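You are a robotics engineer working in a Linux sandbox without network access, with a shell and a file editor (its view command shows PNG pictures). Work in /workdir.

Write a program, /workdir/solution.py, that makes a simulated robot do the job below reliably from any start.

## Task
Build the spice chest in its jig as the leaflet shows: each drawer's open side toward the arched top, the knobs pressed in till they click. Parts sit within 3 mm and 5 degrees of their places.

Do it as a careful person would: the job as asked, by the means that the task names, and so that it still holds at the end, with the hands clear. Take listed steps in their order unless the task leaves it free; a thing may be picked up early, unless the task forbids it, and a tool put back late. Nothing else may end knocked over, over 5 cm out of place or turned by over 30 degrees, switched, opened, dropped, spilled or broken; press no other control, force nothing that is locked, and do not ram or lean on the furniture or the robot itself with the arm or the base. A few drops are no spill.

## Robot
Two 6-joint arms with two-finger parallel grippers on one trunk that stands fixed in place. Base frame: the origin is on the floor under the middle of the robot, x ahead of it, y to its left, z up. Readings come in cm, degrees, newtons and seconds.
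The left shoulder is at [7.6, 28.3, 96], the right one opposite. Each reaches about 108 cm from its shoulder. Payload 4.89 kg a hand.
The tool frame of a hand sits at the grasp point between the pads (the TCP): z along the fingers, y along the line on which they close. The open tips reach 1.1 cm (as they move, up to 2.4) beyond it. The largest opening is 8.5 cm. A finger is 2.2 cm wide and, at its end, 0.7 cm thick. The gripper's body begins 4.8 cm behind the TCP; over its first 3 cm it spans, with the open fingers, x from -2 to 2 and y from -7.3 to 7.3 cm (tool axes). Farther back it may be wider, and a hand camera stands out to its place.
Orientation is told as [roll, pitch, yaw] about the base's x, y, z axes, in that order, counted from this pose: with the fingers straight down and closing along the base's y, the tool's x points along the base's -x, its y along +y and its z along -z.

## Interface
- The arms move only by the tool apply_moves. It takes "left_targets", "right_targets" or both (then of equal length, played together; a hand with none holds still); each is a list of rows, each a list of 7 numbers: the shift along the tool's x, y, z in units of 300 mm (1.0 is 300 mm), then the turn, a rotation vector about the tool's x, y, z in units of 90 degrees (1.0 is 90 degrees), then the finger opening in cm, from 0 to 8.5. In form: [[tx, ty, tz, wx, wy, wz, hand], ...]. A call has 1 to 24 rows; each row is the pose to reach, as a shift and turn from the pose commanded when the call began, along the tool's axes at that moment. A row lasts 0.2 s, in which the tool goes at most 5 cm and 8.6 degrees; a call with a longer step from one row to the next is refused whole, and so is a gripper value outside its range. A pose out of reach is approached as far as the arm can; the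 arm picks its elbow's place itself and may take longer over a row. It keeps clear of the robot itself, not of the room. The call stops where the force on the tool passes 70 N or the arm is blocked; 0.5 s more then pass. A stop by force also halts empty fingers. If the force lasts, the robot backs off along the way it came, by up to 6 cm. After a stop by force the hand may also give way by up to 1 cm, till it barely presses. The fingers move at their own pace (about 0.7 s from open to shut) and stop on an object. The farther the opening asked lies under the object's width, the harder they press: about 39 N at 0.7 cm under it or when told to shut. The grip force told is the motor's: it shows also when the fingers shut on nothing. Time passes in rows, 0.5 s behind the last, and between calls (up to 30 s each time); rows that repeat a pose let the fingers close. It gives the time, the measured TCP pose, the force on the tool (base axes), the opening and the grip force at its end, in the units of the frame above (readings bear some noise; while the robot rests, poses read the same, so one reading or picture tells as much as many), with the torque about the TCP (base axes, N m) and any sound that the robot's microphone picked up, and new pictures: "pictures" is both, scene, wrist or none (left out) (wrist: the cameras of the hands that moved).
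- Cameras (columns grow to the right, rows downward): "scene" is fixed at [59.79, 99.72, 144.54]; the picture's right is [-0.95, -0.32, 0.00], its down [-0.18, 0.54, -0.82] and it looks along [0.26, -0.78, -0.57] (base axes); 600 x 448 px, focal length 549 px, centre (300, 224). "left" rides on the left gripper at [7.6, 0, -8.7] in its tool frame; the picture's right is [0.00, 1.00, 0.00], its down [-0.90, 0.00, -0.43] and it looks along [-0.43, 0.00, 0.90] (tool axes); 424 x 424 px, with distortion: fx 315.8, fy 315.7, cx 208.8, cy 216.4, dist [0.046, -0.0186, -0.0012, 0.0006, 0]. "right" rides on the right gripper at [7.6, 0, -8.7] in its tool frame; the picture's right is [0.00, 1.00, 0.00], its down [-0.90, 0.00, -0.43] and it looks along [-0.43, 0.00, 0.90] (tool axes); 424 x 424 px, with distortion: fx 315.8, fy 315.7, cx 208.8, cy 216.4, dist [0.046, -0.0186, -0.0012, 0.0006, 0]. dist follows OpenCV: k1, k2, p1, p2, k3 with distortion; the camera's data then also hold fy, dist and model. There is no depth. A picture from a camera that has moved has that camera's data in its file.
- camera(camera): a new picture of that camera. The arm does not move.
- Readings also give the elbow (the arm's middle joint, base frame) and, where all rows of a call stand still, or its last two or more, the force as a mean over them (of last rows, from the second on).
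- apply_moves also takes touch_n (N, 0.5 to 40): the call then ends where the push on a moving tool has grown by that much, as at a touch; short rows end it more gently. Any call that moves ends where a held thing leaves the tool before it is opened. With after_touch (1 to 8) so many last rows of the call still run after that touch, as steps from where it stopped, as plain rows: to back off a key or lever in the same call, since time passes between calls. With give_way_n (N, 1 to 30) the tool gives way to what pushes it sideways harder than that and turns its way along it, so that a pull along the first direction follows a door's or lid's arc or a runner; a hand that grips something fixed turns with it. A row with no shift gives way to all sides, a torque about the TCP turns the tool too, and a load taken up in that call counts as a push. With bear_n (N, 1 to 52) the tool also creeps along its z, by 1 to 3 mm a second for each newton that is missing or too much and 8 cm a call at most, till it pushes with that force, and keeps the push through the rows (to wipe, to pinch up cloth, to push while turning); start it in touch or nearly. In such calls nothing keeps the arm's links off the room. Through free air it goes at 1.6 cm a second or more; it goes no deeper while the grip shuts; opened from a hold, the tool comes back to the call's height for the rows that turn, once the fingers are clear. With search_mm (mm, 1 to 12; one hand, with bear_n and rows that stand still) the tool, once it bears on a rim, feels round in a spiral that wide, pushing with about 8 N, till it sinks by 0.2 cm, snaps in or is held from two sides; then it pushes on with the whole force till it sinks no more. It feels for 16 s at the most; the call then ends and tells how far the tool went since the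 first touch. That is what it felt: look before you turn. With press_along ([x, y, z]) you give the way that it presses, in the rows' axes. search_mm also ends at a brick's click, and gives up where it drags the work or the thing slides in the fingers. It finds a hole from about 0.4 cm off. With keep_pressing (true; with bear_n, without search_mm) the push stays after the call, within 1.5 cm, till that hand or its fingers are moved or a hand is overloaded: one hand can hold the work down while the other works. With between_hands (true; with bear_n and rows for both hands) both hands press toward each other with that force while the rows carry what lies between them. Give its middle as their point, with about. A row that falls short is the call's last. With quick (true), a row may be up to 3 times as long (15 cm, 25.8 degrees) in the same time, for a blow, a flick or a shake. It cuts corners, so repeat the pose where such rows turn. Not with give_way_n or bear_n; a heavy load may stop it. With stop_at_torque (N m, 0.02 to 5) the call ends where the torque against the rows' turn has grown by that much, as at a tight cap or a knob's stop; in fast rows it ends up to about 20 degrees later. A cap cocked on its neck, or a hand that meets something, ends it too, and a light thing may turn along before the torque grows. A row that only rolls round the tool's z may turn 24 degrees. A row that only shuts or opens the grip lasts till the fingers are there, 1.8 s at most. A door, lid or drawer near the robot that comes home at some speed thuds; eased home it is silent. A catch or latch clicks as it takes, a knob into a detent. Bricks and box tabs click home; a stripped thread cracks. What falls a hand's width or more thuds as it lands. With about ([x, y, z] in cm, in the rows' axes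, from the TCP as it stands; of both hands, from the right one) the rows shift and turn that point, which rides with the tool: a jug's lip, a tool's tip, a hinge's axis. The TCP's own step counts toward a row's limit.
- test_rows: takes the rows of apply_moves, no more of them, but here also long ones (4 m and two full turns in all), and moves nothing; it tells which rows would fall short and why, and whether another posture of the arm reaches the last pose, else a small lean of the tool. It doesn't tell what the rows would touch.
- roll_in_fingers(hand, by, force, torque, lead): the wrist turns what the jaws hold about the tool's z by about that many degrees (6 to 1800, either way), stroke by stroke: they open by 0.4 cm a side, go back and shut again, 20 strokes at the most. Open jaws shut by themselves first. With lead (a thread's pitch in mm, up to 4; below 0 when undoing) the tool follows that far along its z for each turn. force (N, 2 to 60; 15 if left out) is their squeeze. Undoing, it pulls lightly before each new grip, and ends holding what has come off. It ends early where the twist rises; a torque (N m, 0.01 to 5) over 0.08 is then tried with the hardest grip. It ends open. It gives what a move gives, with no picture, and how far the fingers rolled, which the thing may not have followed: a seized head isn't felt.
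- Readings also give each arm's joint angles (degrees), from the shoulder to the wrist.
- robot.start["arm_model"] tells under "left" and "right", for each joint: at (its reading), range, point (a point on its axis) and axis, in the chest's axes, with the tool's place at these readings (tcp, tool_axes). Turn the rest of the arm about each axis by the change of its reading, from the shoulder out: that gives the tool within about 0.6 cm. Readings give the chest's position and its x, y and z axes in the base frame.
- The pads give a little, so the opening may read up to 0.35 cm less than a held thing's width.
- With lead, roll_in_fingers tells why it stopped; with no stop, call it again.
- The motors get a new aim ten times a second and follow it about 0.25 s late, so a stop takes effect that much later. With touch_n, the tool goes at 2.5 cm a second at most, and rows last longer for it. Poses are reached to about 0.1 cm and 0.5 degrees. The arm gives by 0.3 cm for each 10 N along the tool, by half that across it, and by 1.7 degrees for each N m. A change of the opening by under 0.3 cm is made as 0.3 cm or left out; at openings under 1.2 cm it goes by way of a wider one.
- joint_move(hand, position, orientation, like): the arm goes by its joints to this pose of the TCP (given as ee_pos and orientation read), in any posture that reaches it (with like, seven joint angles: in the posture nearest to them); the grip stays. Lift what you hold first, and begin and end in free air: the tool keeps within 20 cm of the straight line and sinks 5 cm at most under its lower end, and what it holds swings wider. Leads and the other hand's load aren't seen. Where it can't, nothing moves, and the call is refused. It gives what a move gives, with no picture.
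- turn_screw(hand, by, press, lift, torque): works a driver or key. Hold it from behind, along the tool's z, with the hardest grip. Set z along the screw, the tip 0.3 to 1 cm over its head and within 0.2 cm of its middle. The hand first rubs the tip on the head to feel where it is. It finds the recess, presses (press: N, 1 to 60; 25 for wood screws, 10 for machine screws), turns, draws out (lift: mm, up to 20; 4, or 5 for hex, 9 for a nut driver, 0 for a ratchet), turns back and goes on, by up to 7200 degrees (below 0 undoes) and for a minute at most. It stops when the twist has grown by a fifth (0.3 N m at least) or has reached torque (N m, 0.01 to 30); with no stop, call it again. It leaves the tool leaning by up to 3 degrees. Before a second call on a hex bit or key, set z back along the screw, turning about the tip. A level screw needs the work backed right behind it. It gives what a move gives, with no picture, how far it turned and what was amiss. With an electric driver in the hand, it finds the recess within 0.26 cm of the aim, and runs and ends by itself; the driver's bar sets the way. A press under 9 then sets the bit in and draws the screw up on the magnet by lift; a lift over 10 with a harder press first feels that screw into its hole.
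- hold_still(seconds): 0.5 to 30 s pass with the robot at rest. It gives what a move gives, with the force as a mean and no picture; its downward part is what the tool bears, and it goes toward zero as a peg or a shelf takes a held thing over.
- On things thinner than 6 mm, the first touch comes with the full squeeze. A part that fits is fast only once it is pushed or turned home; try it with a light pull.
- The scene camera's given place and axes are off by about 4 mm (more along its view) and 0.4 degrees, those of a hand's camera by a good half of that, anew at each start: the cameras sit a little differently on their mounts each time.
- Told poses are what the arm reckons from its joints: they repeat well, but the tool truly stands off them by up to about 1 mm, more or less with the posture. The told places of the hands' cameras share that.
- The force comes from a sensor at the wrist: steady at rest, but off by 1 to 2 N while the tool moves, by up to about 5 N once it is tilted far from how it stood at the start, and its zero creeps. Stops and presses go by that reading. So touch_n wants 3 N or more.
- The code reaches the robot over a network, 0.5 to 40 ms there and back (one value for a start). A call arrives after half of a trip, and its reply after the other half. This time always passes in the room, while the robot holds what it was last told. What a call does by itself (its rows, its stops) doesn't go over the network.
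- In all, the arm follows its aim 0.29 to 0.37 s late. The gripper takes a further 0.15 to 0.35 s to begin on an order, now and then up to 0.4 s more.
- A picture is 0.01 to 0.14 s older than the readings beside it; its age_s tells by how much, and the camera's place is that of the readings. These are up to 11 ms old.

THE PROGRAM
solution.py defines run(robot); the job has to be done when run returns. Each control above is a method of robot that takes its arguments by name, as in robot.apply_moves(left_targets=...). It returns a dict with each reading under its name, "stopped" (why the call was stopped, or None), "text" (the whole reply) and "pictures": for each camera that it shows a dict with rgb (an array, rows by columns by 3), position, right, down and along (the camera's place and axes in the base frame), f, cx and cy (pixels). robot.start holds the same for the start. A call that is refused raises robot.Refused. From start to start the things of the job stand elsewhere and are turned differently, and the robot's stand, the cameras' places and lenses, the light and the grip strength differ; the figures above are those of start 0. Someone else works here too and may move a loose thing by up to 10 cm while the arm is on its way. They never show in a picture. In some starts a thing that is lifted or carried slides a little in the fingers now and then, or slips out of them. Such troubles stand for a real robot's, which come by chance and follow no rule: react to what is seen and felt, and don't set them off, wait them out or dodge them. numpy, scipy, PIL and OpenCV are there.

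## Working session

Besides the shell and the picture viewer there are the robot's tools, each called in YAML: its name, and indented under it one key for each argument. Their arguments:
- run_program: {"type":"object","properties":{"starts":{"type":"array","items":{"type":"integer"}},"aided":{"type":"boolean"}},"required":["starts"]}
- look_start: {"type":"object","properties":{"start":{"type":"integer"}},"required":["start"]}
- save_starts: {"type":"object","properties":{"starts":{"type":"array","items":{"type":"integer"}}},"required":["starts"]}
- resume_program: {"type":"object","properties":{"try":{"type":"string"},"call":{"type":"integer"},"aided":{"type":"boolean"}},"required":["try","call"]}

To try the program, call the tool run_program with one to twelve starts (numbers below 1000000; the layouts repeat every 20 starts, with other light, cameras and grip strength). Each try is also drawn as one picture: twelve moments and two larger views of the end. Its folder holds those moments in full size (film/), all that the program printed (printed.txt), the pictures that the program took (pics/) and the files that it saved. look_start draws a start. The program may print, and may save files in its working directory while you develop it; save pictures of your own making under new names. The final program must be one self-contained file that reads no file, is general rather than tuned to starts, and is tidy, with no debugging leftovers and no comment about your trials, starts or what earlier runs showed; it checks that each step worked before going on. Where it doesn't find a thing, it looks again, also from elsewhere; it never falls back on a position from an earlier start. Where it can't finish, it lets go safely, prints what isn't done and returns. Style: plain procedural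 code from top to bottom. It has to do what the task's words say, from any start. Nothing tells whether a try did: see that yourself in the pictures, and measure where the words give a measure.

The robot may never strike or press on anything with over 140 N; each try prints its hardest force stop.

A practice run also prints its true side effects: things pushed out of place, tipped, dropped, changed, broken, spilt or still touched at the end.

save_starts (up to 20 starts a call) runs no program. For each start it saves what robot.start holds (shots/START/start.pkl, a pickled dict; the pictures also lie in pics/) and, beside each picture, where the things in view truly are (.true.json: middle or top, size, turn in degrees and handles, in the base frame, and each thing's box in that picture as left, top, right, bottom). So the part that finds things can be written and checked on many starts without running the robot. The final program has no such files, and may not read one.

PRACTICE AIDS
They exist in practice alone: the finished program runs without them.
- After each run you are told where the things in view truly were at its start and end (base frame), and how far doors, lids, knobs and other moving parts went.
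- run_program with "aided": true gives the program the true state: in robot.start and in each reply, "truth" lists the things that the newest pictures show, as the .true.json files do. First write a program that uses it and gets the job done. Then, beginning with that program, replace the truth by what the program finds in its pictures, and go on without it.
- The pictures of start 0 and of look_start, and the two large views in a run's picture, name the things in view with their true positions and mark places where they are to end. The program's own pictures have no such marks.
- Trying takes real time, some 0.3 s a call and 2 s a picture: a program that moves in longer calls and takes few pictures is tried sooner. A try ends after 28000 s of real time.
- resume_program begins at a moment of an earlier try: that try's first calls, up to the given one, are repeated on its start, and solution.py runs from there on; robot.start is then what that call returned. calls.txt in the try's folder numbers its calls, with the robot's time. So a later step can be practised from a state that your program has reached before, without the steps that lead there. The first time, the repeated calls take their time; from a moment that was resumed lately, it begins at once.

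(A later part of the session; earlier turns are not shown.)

View /tmp/a.png

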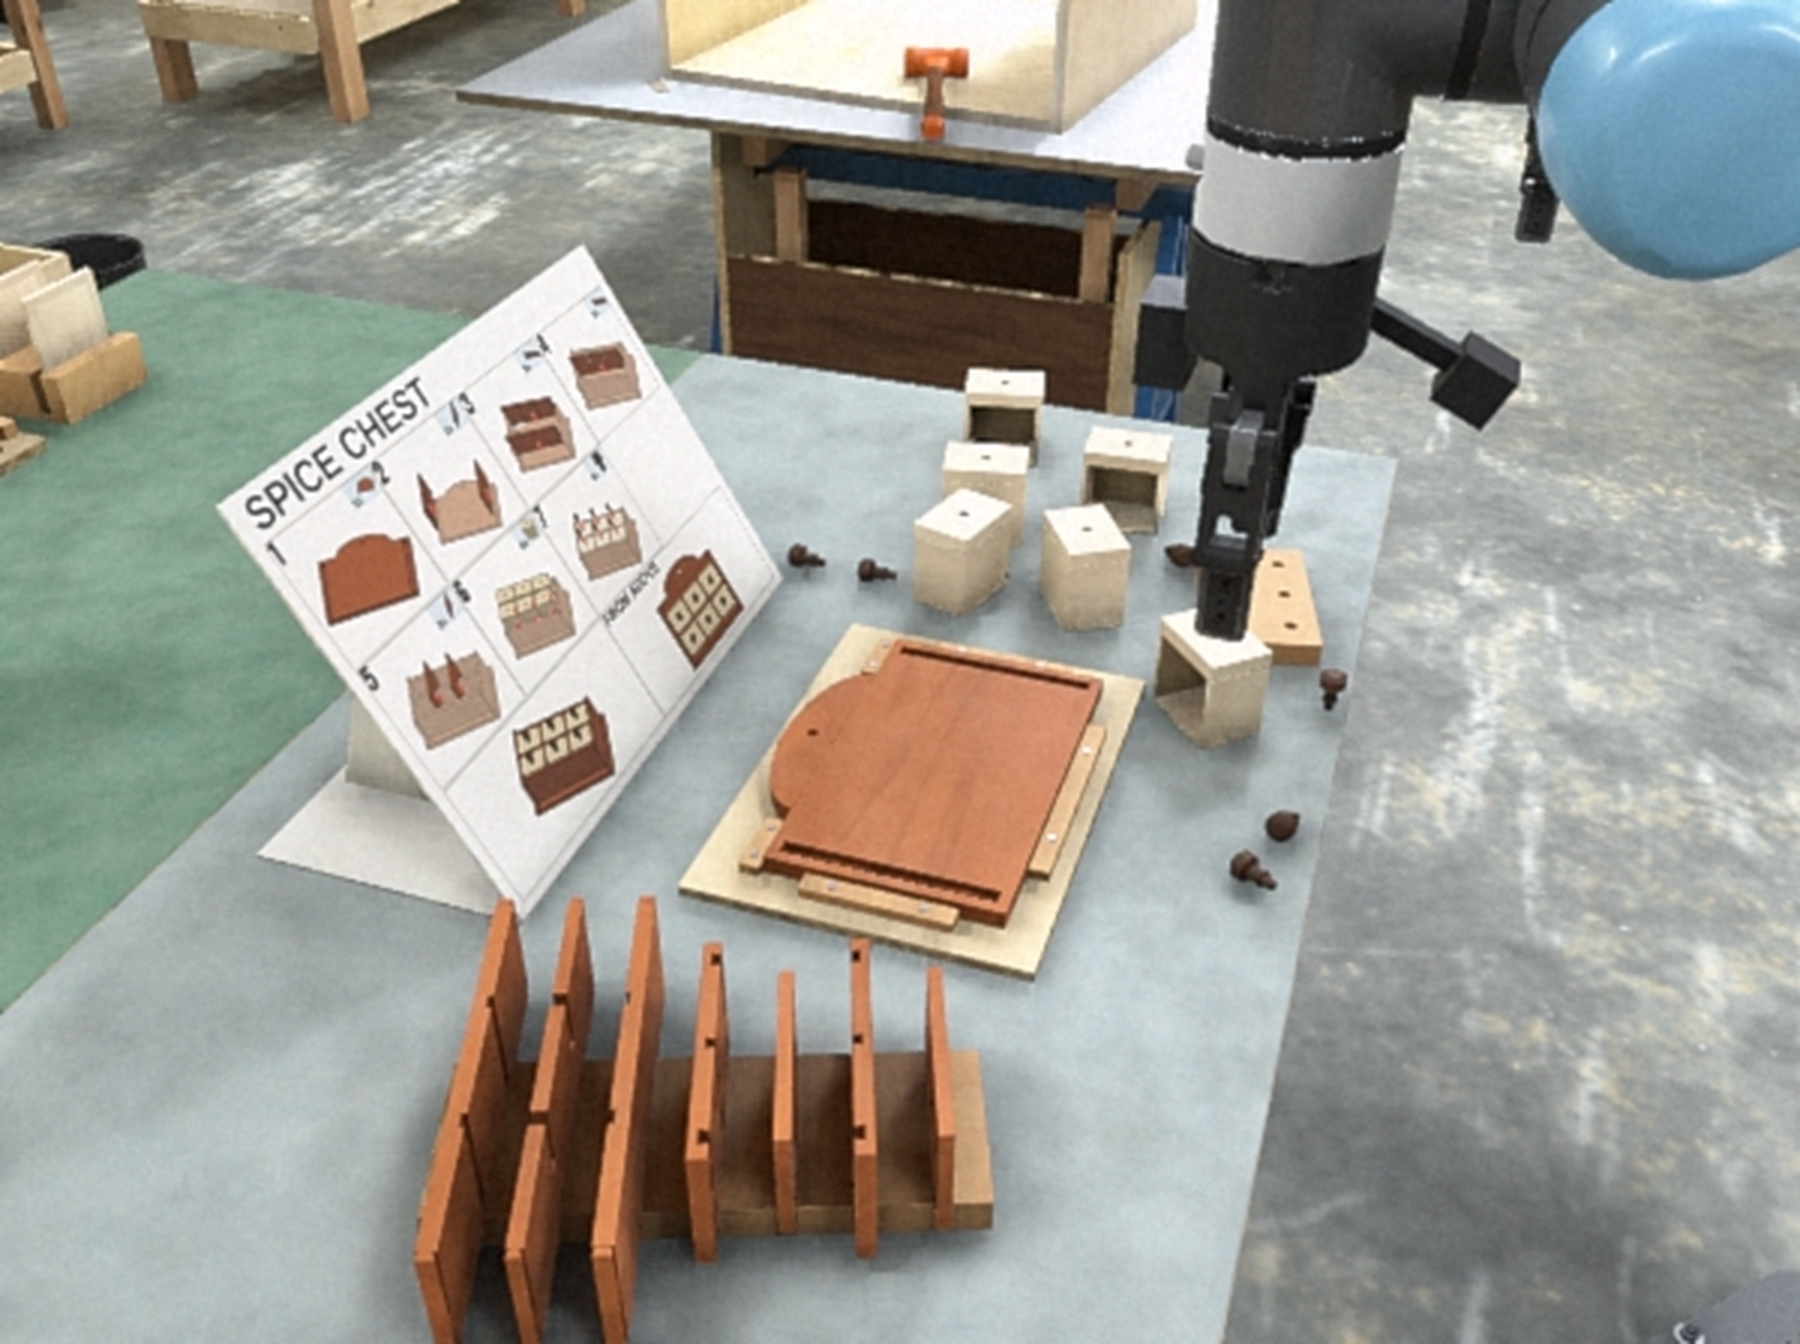

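```bash
cd /workdir; python3 -c "
from PIL import Image
for k in range(0,20,6):
    W=Image.new('RGB',(1800,896))
    for i in range(6):
        if k+i<20:
            W.paste(Image.open(f'shots/{k+i}/pics/000_scene.png'),((i%3)*600,(i//3)*448))
    W.save(f'/tmp/m{k}.png')
"
python3 - <<'E'
import json
for s in range(20):
    th={}
    for c in ['scene','left','right']:
        for t in json.load(open(f'/workdir/shots/{s}/pics/000_{c}.true.json'))['things']:
            th[(t['name'],tuple(t['centre']))]=t
    print('START',s, json.load(open(f'/workdir/shots/{s}/pics/000_scene.json'))['position'])
    for k in sorted(th):
        t=th[k]; print('   ',t['name'],t['centre'],t['size'],t['yaw'],t['tilt'],t['foot_top_z'], {a:b for a,b in t.items() if a not in('name','centre','size','yaw','tilt','foot_top_z','box')} or '')
E
```

```text
START 0 [59.79, 99.72, 144.54]
    divider [76.2, 45.2, 78.4] [11.1, 0.8, 7.2] -69.0 0 [74.8, 82.0] 
    divider [83.5, 48.0, 78.4] [11.1, 0.8, 7.2] 111.0 0 [74.8, 82.0] 
    end board [90.7, 50.8, 78.4] [23.2, 1.0, 7.2] -69.0 0 [74.8, 82.0] 
    end board [98.0, 53.6, 78.4] [23.2, 1.0, 7.2] 111.0 0 [74.8, 82.0] 
    notched shelf board [94.4, 52.2, 78.4] [23.2, 0.8, 7.2] -69.0 0 [74.8, 82.0] 
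    side board [79.8, 46.6, 78.7] [14.2, 1.0, 7.9] -69.0 0 [74.8, 82.7] 
    side board [87.1, 49.4, 78.7] [14.2, 1.0, 7.9] 111.0 0 [74.8, 82.7] 
    spice drawer [69.7, 2.1, 77.6] [6.8, 4.8, 7.2] -48.0 0 [74.0, 81.2] 
    spice drawer [81.7, -24.4, 77.6] [6.8, 4.8, 7.2] 4.0 0 [74.0, 81.2] 
    spice drawer [81.7, -9.2, 77.6] [6.8, 4.8, 7.2] 122.0 0 [74.0, 81.2] 
    spice drawer [91.3, -8.4, 77.6] [6.8, 4.8, 7.2] -106.0 0 [74.0, 81.2] 
    spice drawer [92.3, -18.0, 77.6] [6.8, 4.8, 7.2] -168.0 0 [74.0, 81.2] 
    spice drawer [94.8, -32.5, 77.6] [6.8, 4.8, 7.2] 13.0 0 [74.0, 81.2] 
    turned knob [63.6, 18.9, 75.0] [2.0, 2.0, 3.2] 148.0 90 [74.0, 76.0] 
    turned knob [98.1, -7.4, 75.0] [2.0, 2.0, 3.2] 179.0 90 [74.0, 76.0] 
    turned knob [104.2, -7.6, 75.0] [2.0, 2.0, 3.2] 173.0 88 [73.9, 76.0] 
START 1 [62.44, 56.9, 175.53]
    divider [76.4, 34.7, 78.4] [11.1, 0.8, 7.2] -74.0 0 [74.8, 82.0] 
    divider [83.9, 36.9, 78.4] [11.1, 0.8, 7.2] 106.0 0 [74.8, 82.0] 
    end board [91.4, 39.1, 78.4] [23.2, 1.0, 7.2] -74.0 0 [74.8, 82.0] 
    end board [98.9, 41.3, 78.4] [23.2, 1.0, 7.2] 106.0 0 [74.8, 82.0] 
    notched shelf board [95.2, 40.2, 78.4] [23.2, 0.8, 7.2] -74.0 0 [74.8, 82.0] 
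    side board [80.2, 35.8, 78.7] [14.2, 1.0, 7.9] -74.0 0 [74.8, 82.7] 
    side board [87.7, 38.0, 78.7] [14.2, 1.0, 7.9] 106.0 0 [74.8, 82.7] 
    spice drawer [70.5, -40.1, 77.6] [6.8, 4.8, 7.2] -158.0 0 [74.0, 81.2] 
    spice drawer [79.6, -12.5, 77.6] [6.8, 4.8, 7.2] -178.0 0 [74.0, 81.2] 
    spice drawer [81.2, -47.3, 77.6] [6.8, 4.8, 7.2] -173.0 0 [74.0, 81.2] 
    spice drawer [92.0, -14.9, 77.6] [6.8, 4.8, 7.2] -163.0 0 [74.0, 81.2] 
    spice drawer [101.4, -26.1, 77.6] [6.8, 4.8, 7.2] 177.0 0 [74.0, 81.2] 
    spice drawer [107.3, -43.5, 77.6] [6.8, 4.8, 7.2] -180.0 0 [74.0, 81.2] 
    turned knob [87.7, -37.2, 75.0] [2.0, 2.0, 3.2] -95.0 88 [73.9, 76.0] 
    turned knob [90.2, -26.8, 75.0] [2.0, 2.0, 3.2] -62.0 90 [74.0, 76.0] 
    turned knob [92.2, -22.9, 75.0] [2.0, 2.0, 3.2] -2.0 90 [74.0, 76.0] 
START 2 [70.36, -89.67, 169.72]
    divider [71.1, 31.5, 78.4] [11.1, 0.8, 7.2] -63.0 0 [74.8, 82.0] 
    divider [78.0, 35.1, 78.4] [11.1, 0.8, 7.2] 117.0 0 [74.8, 82.0] 
    end board [85.0, 38.6, 78.4] [23.2, 1.0, 7.2] -63.0 0 [74.8, 82.0] 
    end board [91.9, 42.2, 78.4] [23.2, 1.0, 7.2] 117.0 0 [74.8, 82.0] 
    notched shelf board [88.4, 40.4, 78.4] [23.2, 0.8, 7.2] -63.0 0 [74.8, 82.0] 
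    side board [74.6, 33.3, 78.7] [14.2, 1.0, 7.9] -63.0 0 [74.8, 82.7] 
    side board [81.5, 36.8, 78.7] [14.2, 1.0, 7.9] 117.0 0 [74.8, 82.7] 
    spice drawer [67.4, -6.2, 77.6] [6.8, 4.8, 7.2] 46.0 0 [74.0, 81.2] 
    spice drawer [79.8, -48.6, 77.6] [6.8, 4.8, 7.2] 35.0 0 [74.0, 81.2] 
    spice drawer [84.1, -38.0, 77.6] [6.8, 4.8, 7.2] -57.0 0 [74.0, 81.2] 
    spice drawer [84.4, -24.6, 77.6] [6.8, 4.8, 7.2] -93.0 0 [74.0, 81.2] 
    spice drawer [94.5, -51.1, 77.6] [6.8, 4.8, 7.2] -95.0 0 [74.0, 81.2] 
    spice drawer [110.0, -33.1, 77.6] [6.8, 4.8, 7.2] -138.0 0 [74.0, 81.2] 
    turned knob [70.4, -18.2, 75.0] [2.0, 2.0, 3.2] 109.0 88 [73.9, 76.0] 
    turned knob [87.8, -48.6, 75.0] [2.0, 2.0, 3.2] -177.0 90 [74.0, 76.0] 
    turned knob [98.8, -29.0, 75.0] [2.0, 2.0, 3.2] 29.0 90 [74.0, 76.0] 
START 3 [51.73, -86.09, 138.76]
    divider [71.1, 26.8, 78.4] [11.1, 0.8, 7.2] -74.0 0 [74.8, 82.0] 
    divider [78.6, 28.9, 78.4] [11.1, 0.8, 7.2] 106.0 0 [74.8, 82.0] 
    end board [86.1, 31.1, 78.4] [23.2, 1.0, 7.2] -74.0 0 [74.8, 82.0] 
    end board [93.6, 33.3, 78.4] [23.2, 1.0, 7.2] 106.0 0 [74.8, 82.0] 
    notched shelf board [89.8, 32.2, 78.4] [23.2, 0.8, 7.2] -74.0 0 [74.8, 82.0] 
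    side board [74.8, 27.8, 78.7] [14.2, 1.0, 7.9] -74.0 0 [74.8, 82.7] 
    side board [82.3, 30.0, 78.7] [14.2, 1.0, 7.9] 106.0 0 [74.8, 82.7] 
    spice drawer [68.0, -42.8, 77.6] [6.8, 4.8, 7.2] 46.0 0 [74.0, 81.2] 
    spice drawer [69.6, -8.8, 77.6] [6.8, 4.8, 7.2] 19.0 0 [74.0, 81.2] 
    spice drawer [81.9, -47.3, 77.6] [6.8, 4.8, 7.2] 85.0 0 [74.0, 81.2] 
    spice drawer [89.4, -20.0, 77.6] [6.8, 4.8, 7.2] 82.0 0 [74.0, 81.2] 
    spice drawer [89.7, -48.3, 77.6] [6.8, 4.8, 7.2] 86.0 0 [74.0, 81.2] 
    spice drawer [108.7, -25.9, 77.6] [6.8, 4.8, 7.2] -122.0 0 [74.0, 81.2] 
    turned knob [62.3, -23.7, 75.6] [2.0, 2.0, 3.2] 35.0 0 [74.0, 77.2] 
    turned knob [89.5, -32.5, 75.0] [2.0, 2.0, 3.2] 149.0 90 [74.0, 76.0] 
    turned knob [92.8, -37.9, 75.0] [2.0, 2.0, 3.2] 140.0 90 [74.0, 76.0] 
START 4 [67.77, 82.86, 143.07]
    divider [73.8, 38.9, 78.4] [11.1, 0.8, 7.2] -95.0 0 [74.8, 82.0] 
    divider [81.5, 38.2, 78.4] [11.1, 0.8, 7.2] 85.0 0 [74.8, 82.0] 
    end board [89.3, 37.5, 78.4] [23.2, 1.0, 7.2] -95.0 0 [74.8, 82.0] 
    end board [97.1, 36.8, 78.4] [23.2, 1.0, 7.2] 85.0 0 [74.8, 82.0] 
    notched shelf board [93.2, 37.1, 78.4] [23.2, 0.8, 7.2] -95.0 0 [74.8, 82.0] 
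    side board [77.6, 38.5, 78.7] [14.2, 1.0, 7.9] -95.0 0 [74.8, 82.7] 
    side board [85.4, 37.8, 78.7] [14.2, 1.0, 7.9] 85.0 0 [74.8, 82.7] 
    spice drawer [74.6, -38.3, 77.6] [6.8, 4.8, 7.2] -142.0 0 [74.0, 81.2] 
    spice drawer [85.6, -19.2, 77.6] [6.8, 4.8, 7.2] 122.0 0 [74.0, 81.2] 
    spice drawer [89.3, -29.2, 77.6] [6.8, 4.8, 7.2] -140.0 0 [74.0, 81.2] 
    spice drawer [94.9, -42.3, 77.6] [6.8, 4.8, 7.2] 55.0 0 [74.0, 81.2] 
    spice drawer [98.9, -22.0, 77.6] [6.8, 4.8, 7.2] 177.0 0 [74.0, 81.2] 
    spice drawer [107.5, -33.1, 77.6] [6.8, 4.8, 7.2] -119.0 0 [74.0, 81.2] 
    turned knob [79.8, -15.1, 74.8] [2.0, 2.0, 3.2] -26.0 73 [73.2, 76.4] 
    turned knob [85.8, -12.2, 74.8] [2.0, 2.0, 3.2] 26.0 74 [73.2, 76.3] 
    turned knob [96.9, -14.6, 75.0] [2.0, 2.0, 3.2] 156.0 90 [74.0, 76.0] 
START 5 [7.23, -110.68, 206.93]
    divider [70.5, 38.7, 78.4] [11.1, 0.8, 7.2] -72.0 0 [74.8, 82.0] 
    divider [77.9, 41.1, 78.4] [11.1, 0.8, 7.2] 108.0 0 [74.8, 82.0] 
    end board [85.3, 43.6, 78.4] [23.2, 1.0, 7.2] -72.0 0 [74.8, 82.0] 
    end board [92.7, 46.0, 78.4] [23.2, 1.0, 7.2] 108.0 0 [74.8, 82.0] 
    notched shelf board [89.0, 44.8, 78.4] [23.2, 0.8, 7.2] -72.0 0 [74.8, 82.0] 
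    side board [74.2, 39.9, 78.7] [14.2, 1.0, 7.9] -72.0 0 [74.8, 82.7] 
    side board [81.6, 42.3, 78.7] [14.2, 1.0, 7.9] 108.0 0 [74.8, 82.7] 
    spice drawer [86.4, -27.2, 77.6] [6.8, 4.8, 7.2] 112.0 0 [74.0, 81.2] 
    spice drawer [87.2, -37.0, 77.6] [6.8, 4.8, 7.2] -63.0 0 [74.0, 81.2] 
    spice drawer [91.8, -17.3, 77.6] [6.8, 4.8, 7.2] -112.0 0 [74.0, 81.2] 
    spice drawer [97.6, -30.2, 77.6] [6.8, 4.8, 7.2] -92.0 0 [74.0, 81.2] 
    spice drawer [100.8, -9.1, 77.6] [6.8, 4.8, 7.2] 89.0 0 [74.0, 81.2] 
    spice drawer [101.3, -42.9, 77.6] [6.8, 4.8, 7.2] -170.0 0 [74.0, 81.2] 
    turned knob [62.1, -9.0, 75.6] [2.0, 2.0, 3.2] -11.0 0 [74.0, 77.2] 
    turned knob [70.7, -15.1, 75.0] [2.0, 2.0, 3.2] -139.0 90 [74.0, 76.0] 
    turned knob [76.7, -42.4, 75.0] [2.0, 2.0, 3.2] -27.0 90 [74.0, 76.0] 
START 6 [52.03, 63.24, 168.43]
    divider [70.6, 43.1, 78.4] [11.1, 0.8, 7.2] -94.0 0 [74.8, 82.0] 
    divider [78.4, 42.5, 78.4] [11.1, 0.8, 7.2] 86.0 0 [74.8, 82.0] 
    end board [86.2, 41.9, 78.4] [23.2, 1.0, 7.2] -94.0 0 [74.8, 82.0] 
    end board [94.0, 41.3, 78.4] [23.2, 1.0, 7.2] 86.0 0 [74.8, 82.0] 
    notched shelf board [90.1, 41.6, 78.4] [23.2, 0.8, 7.2] -94.0 0 [74.8, 82.0] 
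    side board [74.5, 42.8, 78.7] [14.2, 1.0, 7.9] -94.0 0 [74.8, 82.7] 
    side board [82.3, 42.2, 78.7] [14.2, 1.0, 7.9] 86.0 0 [74.8, 82.7] 
    spice drawer [70.3, -5.3, 77.6] [6.8, 4.8, 7.2] -22.0 0 [74.0, 81.2] 
    spice drawer [71.5, -41.1, 77.6] [6.8, 4.8, 7.2] 94.0 0 [74.0, 81.2] 
    spice drawer [80.6, -46.0, 77.6] [6.8, 4.8, 7.2] 64.0 0 [74.0, 81.2] 
    spice drawer [85.0, -19.0, 77.6] [6.8, 4.8, 7.2] -179.0 0 [74.0, 81.2] 
    spice drawer [97.4, -22.3, 77.6] [6.8, 4.8, 7.2] -86.0 0 [74.0, 81.2] 
    spice drawer [103.0, -34.6, 77.6] [6.8, 4.8, 7.2] 50.0 0 [74.0, 81.2] 
    turned knob [66.5, -31.7, 75.0] [2.0, 2.0, 3.2] 85.0 90 [74.0, 76.0] 
    turned knob [73.9, -32.3, 75.0] [2.0, 2.0, 3.2] -14.0 90 [74.0, 76.0] 
    turned knob [87.4, -11.6, 74.8] [2.0, 2.0, 3.2] -98.0 74 [73.2, 76.3] 
START 7 [59.19, 70.53, 157.81]
    divider [75.9, 37.5, 78.4] [11.1, 0.8, 7.2] -95.0 0 [74.8, 82.0] 
    divider [83.7, 36.8, 78.4] [11.1, 0.8, 7.2] 85.0 0 [74.8, 82.0] 
    end board [91.5, 36.2, 78.4] [23.2, 1.0, 7.2] -95.0 0 [74.8, 82.0] 
    end board [99.3, 35.6, 78.4] [23.2, 1.0, 7.2] 85.0 0 [74.8, 82.0] 
    notched shelf board [95.4, 35.9, 78.4] [23.2, 0.8, 7.2] -95.0 0 [74.8, 82.0] 
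    side board [79.8, 37.2, 78.7] [14.2, 1.0, 7.9] -95.0 0 [74.8, 82.7] 
    side board [87.6, 36.5, 78.7] [14.2, 1.0, 7.9] 85.0 0 [74.8, 82.7] 
    spice drawer [78.1, -44.9, 77.6] [6.8, 4.8, 7.2] 31.0 0 [74.0, 81.2] 
    spice drawer [79.4, -12.9, 77.6] [6.8, 4.8, 7.2] 178.0 0 [74.0, 81.2] 
    spice drawer [88.1, -34.8, 77.6] [6.8, 4.8, 7.2] 154.0 0 [74.0, 81.2] 
    spice drawer [88.4, -25.3, 77.6] [6.8, 4.8, 7.2] 52.0 0 [74.0, 81.2] 
    spice drawer [96.8, -14.0, 77.6] [6.8, 4.8, 7.2] -59.0 0 [74.0, 81.2] 
    spice drawer [106.8, -32.3, 77.6] [6.8, 4.8, 7.2] -19.0 0 [74.0, 81.2] 
    turned knob [62.4, -30.7, 75.0] [2.0, 2.0, 3.2] 61.0 88 [73.9, 76.0] 
    turned knob [66.3, -36.8, 75.0] [2.0, 2.0, 3.2] 57.0 90 [74.0, 76.0] 
    turned knob [68.2, -28.6, 75.0] [2.0, 2.0, 3.2] 71.0 90 [74.0, 76.0] 
START 8 [60.76, -65.94, 164.09]
    divider [66.2, 37.4, 78.4] [11.1, 0.8, 7.2] -67.0 0 [74.8, 82.0] 
    divider [73.4, 40.4, 78.4] [11.1, 0.8, 7.2] 113.0 0 [74.8, 82.0] 
    end board [80.6, 43.5, 78.4] [23.2, 1.0, 7.2] -67.0 0 [74.8, 82.0] 
    end board [87.8, 46.5, 78.4] [23.2, 1.0, 7.2] 113.0 0 [74.8, 82.0] 
    notched shelf board [84.2, 45.0, 78.4] [23.2, 0.8, 7.2] -67.0 0 [74.8, 82.0] 
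    side board [69.8, 38.9, 78.7] [14.2, 1.0, 7.9] -67.0 0 [74.8, 82.7] 
    side board [77.0, 41.9, 78.7] [14.2, 1.0, 7.9] 113.0 0 [74.8, 82.7] 
    spice drawer [75.1, -41.4, 77.6] [6.8, 4.8, 7.2] -41.0 0 [74.0, 81.2] 
    spice drawer [79.5, -9.0, 77.6] [6.8, 4.8, 7.2] 112.0 0 [74.0, 81.2] 
    spice drawer [92.1, -17.3, 77.6] [6.8, 4.8, 7.2] -160.0 0 [74.0, 81.2] 
    spice drawer [96.6, -38.6, 77.6] [6.8, 4.8, 7.2] 22.0 0 [74.0, 81.2] 
    spice drawer [101.7, -28.7, 77.6] [6.8, 4.8, 7.2] -130.0 0 [74.0, 81.2] 
    spice drawer [104.7, -18.6, 77.6] [6.8, 4.8, 7.2] 13.0 0 [74.0, 81.2] 
    turned knob [62.2, 8.5, 75.0] [2.0, 2.0, 3.2] -116.0 90 [74.0, 76.0] 
    turned knob [72.0, -18.5, 74.8] [2.0, 2.0, 3.2] 69.0 74 [73.2, 76.3] 
    turned knob [84.8, -39.3, 75.0] [2.0, 2.0, 3.2] 127.0 90 [74.0, 76.0] 
START 9 [-7.32, 80.31, 226.37]
    divider [65.9, 43.9, 78.4] [11.1, 0.8, 7.2] -102.0 0 [74.8, 82.0] 
    divider [73.5, 42.2, 78.4] [11.1, 0.8, 7.2] 78.0 0 [74.8, 82.0] 
    end board [81.1, 40.5, 78.4] [23.2, 1.0, 7.2] -102.0 0 [74.8, 82.0] 
    end board [88.7, 38.8, 78.4] [23.2, 1.0, 7.2] 78.0 0 [74.8, 82.0] 
    notched shelf board [84.9, 39.7, 78.4] [23.2, 0.8, 7.2] -102.0 0 [74.8, 82.0] 
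    side board [69.7, 43.0, 78.7] [14.2, 1.0, 7.9] -102.0 0 [74.8, 82.7] 
    side board [77.3, 41.3, 78.7] [14.2, 1.0, 7.9] 78.0 0 [74.8, 82.7] 
    spice drawer [65.1, -5.2, 77.6] [6.8, 4.8, 7.2] 179.0 0 [74.0, 81.2] 
    spice drawer [76.9, -39.3, 77.6] [6.8, 4.8, 7.2] -28.0 0 [74.0, 81.2] 
    spice drawer [88.9, -43.7, 77.6] [6.8, 4.8, 7.2] -147.0 0 [74.0, 81.2] 
    spice drawer [92.2, -25.9, 77.6] [6.8, 4.8, 7.2] -175.0 0 [74.0, 81.2] 
    spice drawer [103.0, -26.6, 77.6] [6.8, 4.8, 7.2] -73.0 0 [74.0, 81.2] 
    spice drawer [105.6, -42.1, 77.6] [6.8, 4.8, 7.2] 165.0 0 [74.0, 81.2] 
    turned knob [70.9, 6.3, 74.8] [2.0, 2.0, 3.2] -29.0 73 [73.2, 76.4] 
    turned knob [75.4, -26.2, 75.0] [2.0, 2.0, 3.2] -27.0 90 [74.0, 76.0] 
    turned knob [100.8, -17.5, 75.0] [2.0, 2.0, 3.2] 142.0 90 [74.0, 76.0] 
START 10 [62.07, 101.71, 143.99]
    divider [76.1, 49.7, 78.4] [11.1, 0.8, 7.2] -79.0 0 [74.8, 82.0] 
    divider [83.7, 51.2, 78.4] [11.1, 0.8, 7.2] 101.0 0 [74.8, 82.0] 
    end board [91.4, 52.7, 78.4] [23.2, 1.0, 7.2] -79.0 0 [74.8, 82.0] 
    end board [99.1, 54.2, 78.4] [23.2, 1.0, 7.2] 101.0 0 [74.8, 82.0] 
    notched shelf board [95.2, 53.4, 78.4] [23.2, 0.8, 7.2] -79.0 0 [74.8, 82.0] 
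    side board [79.9, 50.5, 78.7] [14.2, 1.0, 7.9] -79.0 0 [74.8, 82.7] 
    side board [87.6, 51.9, 78.7] [14.2, 1.0, 7.9] 101.0 0 [74.8, 82.7] 
    spice drawer [69.3, -1.1, 77.6] [6.8, 4.8, 7.2] -20.0 0 [74.0, 81.2] 
    spice drawer [74.3, -27.4, 77.6] [6.8, 4.8, 7.2] -133.0 0 [74.0, 81.2] 
    spice drawer [81.4, -38.3, 77.6] [6.8, 4.8, 7.2] -126.0 0 [74.0, 81.2] 
    spice drawer [87.7, -19.8, 77.6] [6.8, 4.8, 7.2] -38.0 0 [74.0, 81.2] 
    spice drawer [89.8, -9.5, 77.6] [6.8, 4.8, 7.2] 154.0 0 [74.0, 81.2] 
    spice drawer [103.0, -21.0, 77.6] [6.8, 4.8, 7.2] -56.0 0 [74.0, 81.2] 
    turned knob [62.2, 12.4, 75.0] [2.0, 2.0, 3.2] -161.0 90 [74.0, 76.0] 
    turned knob [82.3, -9.2, 75.0] [2.0, 2.0, 3.2] -174.0 90 [74.0, 76.0] 
    turned knob [99.1, -30.0, 75.0] [2.0, 2.0, 3.2] 1.0 88 [73.9, 76.0] 
START 11 [54.66, 72.73, 142.53]
    divider [66.7, 17.6, 78.4] [11.1, 0.8, 7.2] -62.0 0 [74.8, 82.0] 
    divider [73.6, 21.3, 78.4] [11.1, 0.8, 7.2] 118.0 0 [74.8, 82.0] 
    end board [80.5, 24.9, 78.4] [23.2, 1.0, 7.2] -62.0 0 [74.8, 82.0] 
    end board [87.4, 28.6, 78.4] [23.2, 1.0, 7.2] 118.0 0 [74.8, 82.0] 
    notched shelf board [83.9, 26.8, 78.4] [23.2, 0.8, 7.2] -62.0 0 [74.8, 82.0] 
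    side board [70.1, 19.5, 78.7] [14.2, 1.0, 7.9] -62.0 0 [74.8, 82.7] 
    side board [77.0, 23.1, 78.7] [14.2, 1.0, 7.9] 118.0 0 [74.8, 82.7] 
    spice drawer [67.5, -3.9, 77.6] [6.8, 4.8, 7.2] 39.0 0 [74.0, 81.2] 
    spice drawer [83.0, -48.4, 77.6] [6.8, 4.8, 7.2] -166.0 0 [74.0, 81.2] 
    spice drawer [87.2, -37.9, 77.6] [6.8, 4.8, 7.2] -174.0 0 [74.0, 81.2] 
    spice drawer [96.1, -56.4, 77.6] [6.8, 4.8, 7.2] -64.0 0 [74.0, 81.2] 
    spice drawer [97.2, -46.9, 77.6] [6.8, 4.8, 7.2] 84.0 0 [74.0, 81.2] 
    spice drawer [99.4, -36.0, 77.6] [6.8, 4.8, 7.2] -95.0 0 [74.0, 81.2] 
    turned knob [66.3, -26.1, 75.0] [2.0, 2.0, 3.2] 126.0 90 [74.0, 76.0] 
    turned knob [69.9, -46.1, 75.0] [2.0, 2.0, 3.2] 165.0 88 [73.9, 76.0] 
    turned knob [88.3, -22.6, 75.0] [2.0, 2.0, 3.2] -34.0 90 [74.0, 76.0] 
START 12 [48.86, 90.14, 147.34]
    divider [75.8, 39.9, 78.4] [11.1, 0.8, 7.2] -78.0 0 [74.8, 82.0] 
    divider [83.4, 41.6, 78.4] [11.1, 0.8, 7.2] 102.0 0 [74.8, 82.0] 
    end board [91.1, 43.2, 78.4] [23.2, 1.0, 7.2] -78.0 0 [74.8, 82.0] 
    end board [98.7, 44.9, 78.4] [23.2, 1.0, 7.2] 102.0 0 [74.8, 82.0] 
    notched shelf board [94.9, 44.1, 78.4] [23.2, 0.8, 7.2] -78.0 0 [74.8, 82.0] 
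    side board [79.6, 40.7, 78.7] [14.2, 1.0, 7.9] -78.0 0 [74.8, 82.7] 
    side board [87.3, 42.4, 78.7] [14.2, 1.0, 7.9] 102.0 0 [74.8, 82.7] 
    spice drawer [67.3, 13.0, 77.6] [6.8, 4.8, 7.2] 60.0 0 [74.0, 81.2] 
    spice drawer [69.1, -3.0, 77.6] [6.8, 4.8, 7.2] 85.0 0 [74.0, 81.2] 
    spice drawer [71.5, -37.5, 77.6] [6.8, 4.8, 7.2] -10.0 0 [74.0, 81.2] 
    spice drawer [89.8, -26.4, 77.6] [6.8, 4.8, 7.2] -178.0 0 [74.0, 81.2] 
    spice drawer [94.3, -12.9, 77.6] [6.8, 4.8, 7.2] -40.0 0 [74.0, 81.2] 
    spice drawer [110.4, -24.8, 77.6] [6.8, 4.8, 7.2] -154.0 0 [74.0, 81.2] 
    turned knob [65.1, -22.9, 75.0] [2.0, 2.0, 3.2] -10.0 88 [73.9, 76.0] 
    turned knob [71.3, 4.7, 75.0] [2.0, 2.0, 3.2] 162.0 90 [74.0, 76.0] 
    turned knob [82.8, -23.0, 75.0] [2.0, 2.0, 3.2] 138.0 90 [74.0, 76.0] 
START 13 [41.33, 43.42, 172.89]
    divider [77.1, 41.4, 78.4] [11.1, 0.8, 7.2] -99.0 0 [74.8, 82.0] 
    divider [84.8, 40.2, 78.4] [11.1, 0.8, 7.2] 81.0 0 [74.8, 82.0] 
    end board [92.5, 39.0, 78.4] [23.2, 1.0, 7.2] -99.0 0 [74.8, 82.0] 
    end board [100.2, 37.8, 78.4] [23.2, 1.0, 7.2] 81.0 0 [74.8, 82.0] 
    notched shelf board [96.3, 38.4, 78.4] [23.2, 0.8, 7.2] -99.0 0 [74.8, 82.0] 
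    side board [80.9, 40.8, 78.7] [14.2, 1.0, 7.9] -99.0 0 [74.8, 82.7] 
    side board [88.6, 39.6, 78.7] [14.2, 1.0, 7.9] 81.0 0 [74.8, 82.7] 
    spice drawer [73.9, -42.7, 77.6] [6.8, 4.8, 7.2] 64.0 0 [74.0, 81.2] 
    spice drawer [87.4, -33.0, 77.6] [6.8, 4.8, 7.2] 91.0 0 [74.0, 81.2] 
    spice drawer [88.0, -44.7, 77.6] [6.8, 4.8, 7.2] -5.0 0 [74.0, 81.2] 
    spice drawer [91.8, -20.6, 77.6] [6.8, 4.8, 7.2] 155.0 0 [74.0, 81.2] 
    spice drawer [95.7, -28.9, 77.6] [6.8, 4.8, 7.2] 179.0 0 [74.0, 81.2] 
    spice drawer [104.9, -31.6, 77.6] [6.8, 4.8, 7.2] -121.0 0 [74.0, 81.2] 
    turned knob [62.7, -11.6, 75.6] [2.0, 2.0, 3.2] -107.0 0 [74.0, 77.2] 
    turned knob [68.0, 11.2, 75.0] [2.0, 2.0, 3.2] -131.0 90 [74.0, 76.0] 
    turned knob [99.2, -18.2, 75.0] [2.0, 2.0, 3.2] 56.0 90 [74.0, 76.0] 
START 14 [19.06, -93.9, 181.92]
    divider [66.3, 30.2, 78.4] [11.1, 0.8, 7.2] -82.0 0 [74.8, 82.0] 
    divider [74.0, 31.4, 78.4] [11.1, 0.8, 7.2] 98.0 0 [74.8, 82.0] 
    end board [81.7, 32.5, 78.4] [23.2, 1.0, 7.2] -82.0 0 [74.8, 82.0] 
    end board [89.5, 33.6, 78.4] [23.2, 1.0, 7.2] 98.0 0 [74.8, 82.0] 
    notched shelf board [85.6, 33.1, 78.4] [23.2, 0.8, 7.2] -82.0 0 [74.8, 82.0] 
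    side board [70.2, 30.8, 78.7] [14.2, 1.0, 7.9] -82.0 0 [74.8, 82.7] 
    side board [77.9, 31.9, 78.7] [14.2, 1.0, 7.9] 98.0 0 [74.8, 82.7] 
    spice drawer [66.4, -43.1, 77.6] [6.8, 4.8, 7.2] 95.0 0 [74.0, 81.2] 
    spice drawer [69.8, -17.5, 77.6] [6.8, 4.8, 7.2] 67.0 0 [74.0, 81.2] 
    spice drawer [72.7, -54.0, 77.6] [6.8, 4.8, 7.2] -73.0 0 [74.0, 81.2] 
    spice drawer [96.6, -47.6, 77.6] [6.8, 4.8, 7.2] -97.0 0 [74.0, 81.2] 
    spice drawer [104.5, -21.7, 77.6] [6.8, 4.8, 7.2] 140.0 0 [74.0, 81.2] 
    spice drawer [107.0, -36.6, 77.6] [6.8, 4.8, 7.2] -16.0 0 [74.0, 81.2] 
    turned knob [63.1, -30.3, 75.6] [2.0, 2.0, 3.2] -2.0 0 [74.0, 77.2] 
    turned knob [76.3, -30.0, 75.0] [2.0, 2.0, 3.2] 99.0 90 [74.0, 76.0] 
    turned knob [98.7, -55.4, 75.0] [2.0, 2.0, 3.2] -70.0 90 [74.0, 76.0] 
START 15 [58.79, 84.56, 149.69]
    divider [73.8, 33.1, 78.4] [11.1, 0.8, 7.2] -72.0 0 [74.8, 82.0] 
    divider [81.2, 35.5, 78.4] [11.1, 0.8, 7.2] 108.0 0 [74.8, 82.0] 
    end board [88.7, 37.9, 78.4] [23.2, 1.0, 7.2] -72.0 0 [74.8, 82.0] 
    end board [96.1, 40.3, 78.4] [23.2, 1.0, 7.2] 108.0 0 [74.8, 82.0] 
    notched shelf board [92.4, 39.1, 78.4] [23.2, 0.8, 7.2] -72.0 0 [74.8, 82.0] 
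    side board [77.5, 34.3, 78.7] [14.2, 1.0, 7.9] -72.0 0 [74.8, 82.7] 
    side board [84.9, 36.7, 78.7] [14.2, 1.0, 7.9] 108.0 0 [74.8, 82.7] 
    spice drawer [67.2, -35.4, 77.6] [6.8, 4.8, 7.2] 13.0 0 [74.0, 81.2] 
    spice drawer [69.2, -0.3, 77.6] [6.8, 4.8, 7.2] -127.0 0 [74.0, 81.2] 
    spice drawer [82.5, -16.9, 77.6] [6.8, 4.8, 7.2] -123.0 0 [74.0, 81.2] 
    spice drawer [83.3, -46.2, 77.6] [6.8, 4.8, 7.2] 157.0 0 [74.0, 81.2] 
    spice drawer [92.1, -35.5, 77.6] [6.8, 4.8, 7.2] 180.0 0 [74.0, 81.2] 
    spice drawer [103.2, -22.6, 77.6] [6.8, 4.8, 7.2] -53.0 0 [74.0, 81.2] 
    turned knob [64.6, -16.4, 75.6] [2.0, 2.0, 3.2] -150.0 0 [74.0, 77.2] 
    turned knob [67.4, 8.1, 75.0] [2.0, 2.0, 3.2] 11.0 90 [74.0, 76.0] 
    turned knob [93.9, -10.8, 74.8] [2.0, 2.0, 3.2] -29.0 74 [73.2, 76.3] 
START 16 [28.54, 69.97, 149.62]
    divider [71.0, 32.5, 78.4] [11.1, 0.8, 7.2] -80.0 0 [74.8, 82.0] 
    divider [78.7, 33.9, 78.4] [11.1, 0.8, 7.2] 100.0 0 [74.8, 82.0] 
    end board [86.4, 35.3, 78.4] [23.2, 1.0, 7.2] -80.0 0 [74.8, 82.0] 
    end board [94.1, 36.7, 78.4] [23.2, 1.0, 7.2] 100.0 0 [74.8, 82.0] 
    notched shelf board [90.2, 36.0, 78.4] [23.2, 0.8, 7.2] -80.0 0 [74.8, 82.0] 
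    side board [74.9, 33.2, 78.7] [14.2, 1.0, 7.9] -80.0 0 [74.8, 82.7] 
    side board [82.5, 34.6, 78.7] [14.2, 1.0, 7.9] 100.0 0 [74.8, 82.7] 
    spice drawer [67.4, 9.9, 77.6] [6.8, 4.8, 7.2] 164.0 0 [74.0, 81.2] 
    spice drawer [68.2, -12.7, 77.6] [6.8, 4.8, 7.2] 157.0 0 [74.0, 81.2] 
    spice drawer [83.8, -38.3, 77.6] [6.8, 4.8, 7.2] -105.0 0 [74.0, 81.2] 
    spice drawer [86.3, -17.8, 77.6] [6.8, 4.8, 7.2] 170.0 0 [74.0, 81.2] 
    spice drawer [95.6, -40.8, 77.6] [6.8, 4.8, 7.2] 19.0 0 [74.0, 81.2] 
    spice drawer [104.2, -30.2, 77.6] [6.8, 4.8, 7.2] -2.0 0 [74.0, 81.2] 
    turned knob [63.2, -31.3, 75.0] [2.0, 2.0, 3.2] -107.0 90 [74.0, 76.0] 
    turned knob [65.3, -26.6, 75.6] [2.0, 2.0, 3.2] -119.0 0 [74.0, 77.2] 
    turned knob [102.8, -42.5, 75.0] [2.0, 2.0, 3.2] -61.0 90 [74.0, 76.0] 
START 17 [36.98, 75.33, 166.64]
    divider [69.9, 33.3, 78.4] [11.1, 0.8, 7.2] -98.0 0 [74.8, 82.0] 
    divider [77.6, 32.1, 78.4] [11.1, 0.8, 7.2] 82.0 0 [74.8, 82.0] 
    end board [85.4, 31.0, 78.4] [23.2, 1.0, 7.2] -98.0 0 [74.8, 82.0] 
    end board [93.1, 29.9, 78.4] [23.2, 1.0, 7.2] 82.0 0 [74.8, 82.0] 
    notched shelf board [89.2, 30.4, 78.4] [23.2, 0.8, 7.2] -98.0 0 [74.8, 82.0] 
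    side board [73.8, 32.7, 78.7] [14.2, 1.0, 7.9] -98.0 0 [74.8, 82.7] 
    side board [81.5, 31.6, 78.7] [14.2, 1.0, 7.9] 82.0 0 [74.8, 82.7] 
    spice drawer [64.5, -37.5, 77.6] [6.8, 4.8, 7.2] 84.0 0 [74.0, 81.2] 
    spice drawer [74.9, -48.3, 77.6] [6.8, 4.8, 7.2] 148.0 0 [74.0, 81.2] 
    spice drawer [83.5, -23.8, 77.6] [6.8, 4.8, 7.2] -145.0 0 [74.0, 81.2] 
    spice drawer [89.3, -35.4, 77.6] [6.8, 4.8, 7.2] 13.0 0 [74.0, 81.2] 
    spice drawer [93.3, -25.4, 77.6] [6.8, 4.8, 7.2] -90.0 0 [74.0, 81.2] 
    spice drawer [109.4, -46.5, 77.6] [6.8, 4.8, 7.2] -143.0 0 [74.0, 81.2] 
    turned knob [74.2, -17.0, 75.9] [2.0, 2.0, 3.2] 163.0 90 [74.9, 76.9] 
    turned knob [87.0, -42.4, 75.0] [2.0, 2.0, 3.2] 12.0 90 [74.0, 76.0] 
    turned knob [91.1, -49.6, 75.0] [2.0, 2.0, 3.2] -162.0 90 [74.0, 76.0] 
START 18 [54.09, 80.18, 150.03]
    divider [75.6, 44.1, 78.4] [11.1, 0.8, 7.2] -93.0 0 [74.8, 82.0] 
    divider [83.4, 43.6, 78.4] [11.1, 0.8, 7.2] 87.0 0 [74.8, 82.0] 
    end board [91.1, 43.2, 78.4] [23.2, 1.0, 7.2] -93.0 0 [74.8, 82.0] 
    end board [98.9, 42.7, 78.4] [23.2, 1.0, 7.2] 87.0 0 [74.8, 82.0] 
    notched shelf board [95.0, 42.9, 78.4] [23.2, 0.8, 7.2] -93.0 0 [74.8, 82.0] 
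    side board [79.5, 43.8, 78.7] [14.2, 1.0, 7.9] -93.0 0 [74.8, 82.7] 
    side board [87.3, 43.4, 78.7] [14.2, 1.0, 7.9] 87.0 0 [74.8, 82.7] 
    spice drawer [82.9, -13.8, 77.6] [6.8, 4.8, 7.2] 79.0 0 [74.0, 81.2] 
    spice drawer [83.4, -36.7, 77.6] [6.8, 4.8, 7.2] -172.0 0 [74.0, 81.2] 
    spice drawer [97.2, -36.2, 77.6] [6.8, 4.8, 7.2] -107.0 0 [74.0, 81.2] 
    spice drawer [97.2, -19.1, 77.6] [6.8, 4.8, 7.2] 139.0 0 [74.0, 81.2] 
    spice drawer [103.4, -5.5, 77.6] [6.8, 4.8, 7.2] 86.0 0 [74.0, 81.2] 
    spice drawer [107.9, -27.8, 77.6] [6.8, 4.8, 7.2] 134.0 0 [74.0, 81.2] 
    turned knob [65.7, -8.7, 74.8] [2.0, 2.0, 3.2] 78.0 74 [73.0, 76.5] 
    turned knob [71.5, 16.5, 75.0] [2.0, 2.0, 3.2] -78.0 90 [74.0, 76.0] 
    turned knob [82.0, -26.4, 75.0] [2.0, 2.0, 3.2] -149.0 88 [73.9, 76.0] 
START 19 [71.6, 79.7, 154.24]
    divider [75.6, 40.7, 78.4] [11.1, 0.8, 7.2] -93.0 0 [74.8, 82.0] 
    divider [83.4, 40.3, 78.4] [11.1, 0.8, 7.2] 87.0 0 [74.8, 82.0] 
    end board [91.2, 39.9, 78.4] [23.2, 1.0, 7.2] -93.0 0 [74.8, 82.0] 
    end board [99.0, 39.5, 78.4] [23.2, 1.0, 7.2] 87.0 0 [74.8, 82.0] 
    notched shelf board [95.1, 39.7, 78.4] [23.2, 0.8, 7.2] -93.0 0 [74.8, 82.0] 
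    side board [79.5, 40.5, 78.7] [14.2, 1.0, 7.9] -93.0 0 [74.8, 82.7] 
    side board [87.3, 40.1, 78.7] [14.2, 1.0, 7.9] 87.0 0 [74.8, 82.7] 
    spice drawer [67.9, -39.7, 77.6] [6.8, 4.8, 7.2] 102.0 0 [74.0, 81.2] 
    spice drawer [70.8, 12.9, 77.6] [6.8, 4.8, 7.2] 71.0 0 [74.0, 81.2] 
    spice drawer [81.7, -22.2, 77.6] [6.8, 4.8, 7.2] 89.0 0 [74.0, 81.2] 
    spice drawer [90.2, -29.8, 77.6] [6.8, 4.8, 7.2] -40.0 0 [74.0, 81.2] 
    spice drawer [94.8, -14.7, 77.6] [6.8, 4.8, 7.2] -61.0 0 [74.0, 81.2] 
    spice drawer [101.1, -25.1, 77.6] [6.8, 4.8, 7.2] 33.0 0 [74.0, 81.2] 
    turned knob [63.0, -3.2, 75.0] [2.0, 2.0, 3.2] -6.0 88 [73.9, 76.0] 
    turned knob [64.8, -9.0, 75.0] [2.0, 2.0, 3.2] 57.0 90 [74.0, 76.0] 
    turned knob [69.2, 1.8, 74.8] [2.0, 2.0, 3.2] -16.0 73 [73.3, 76.3] 
```

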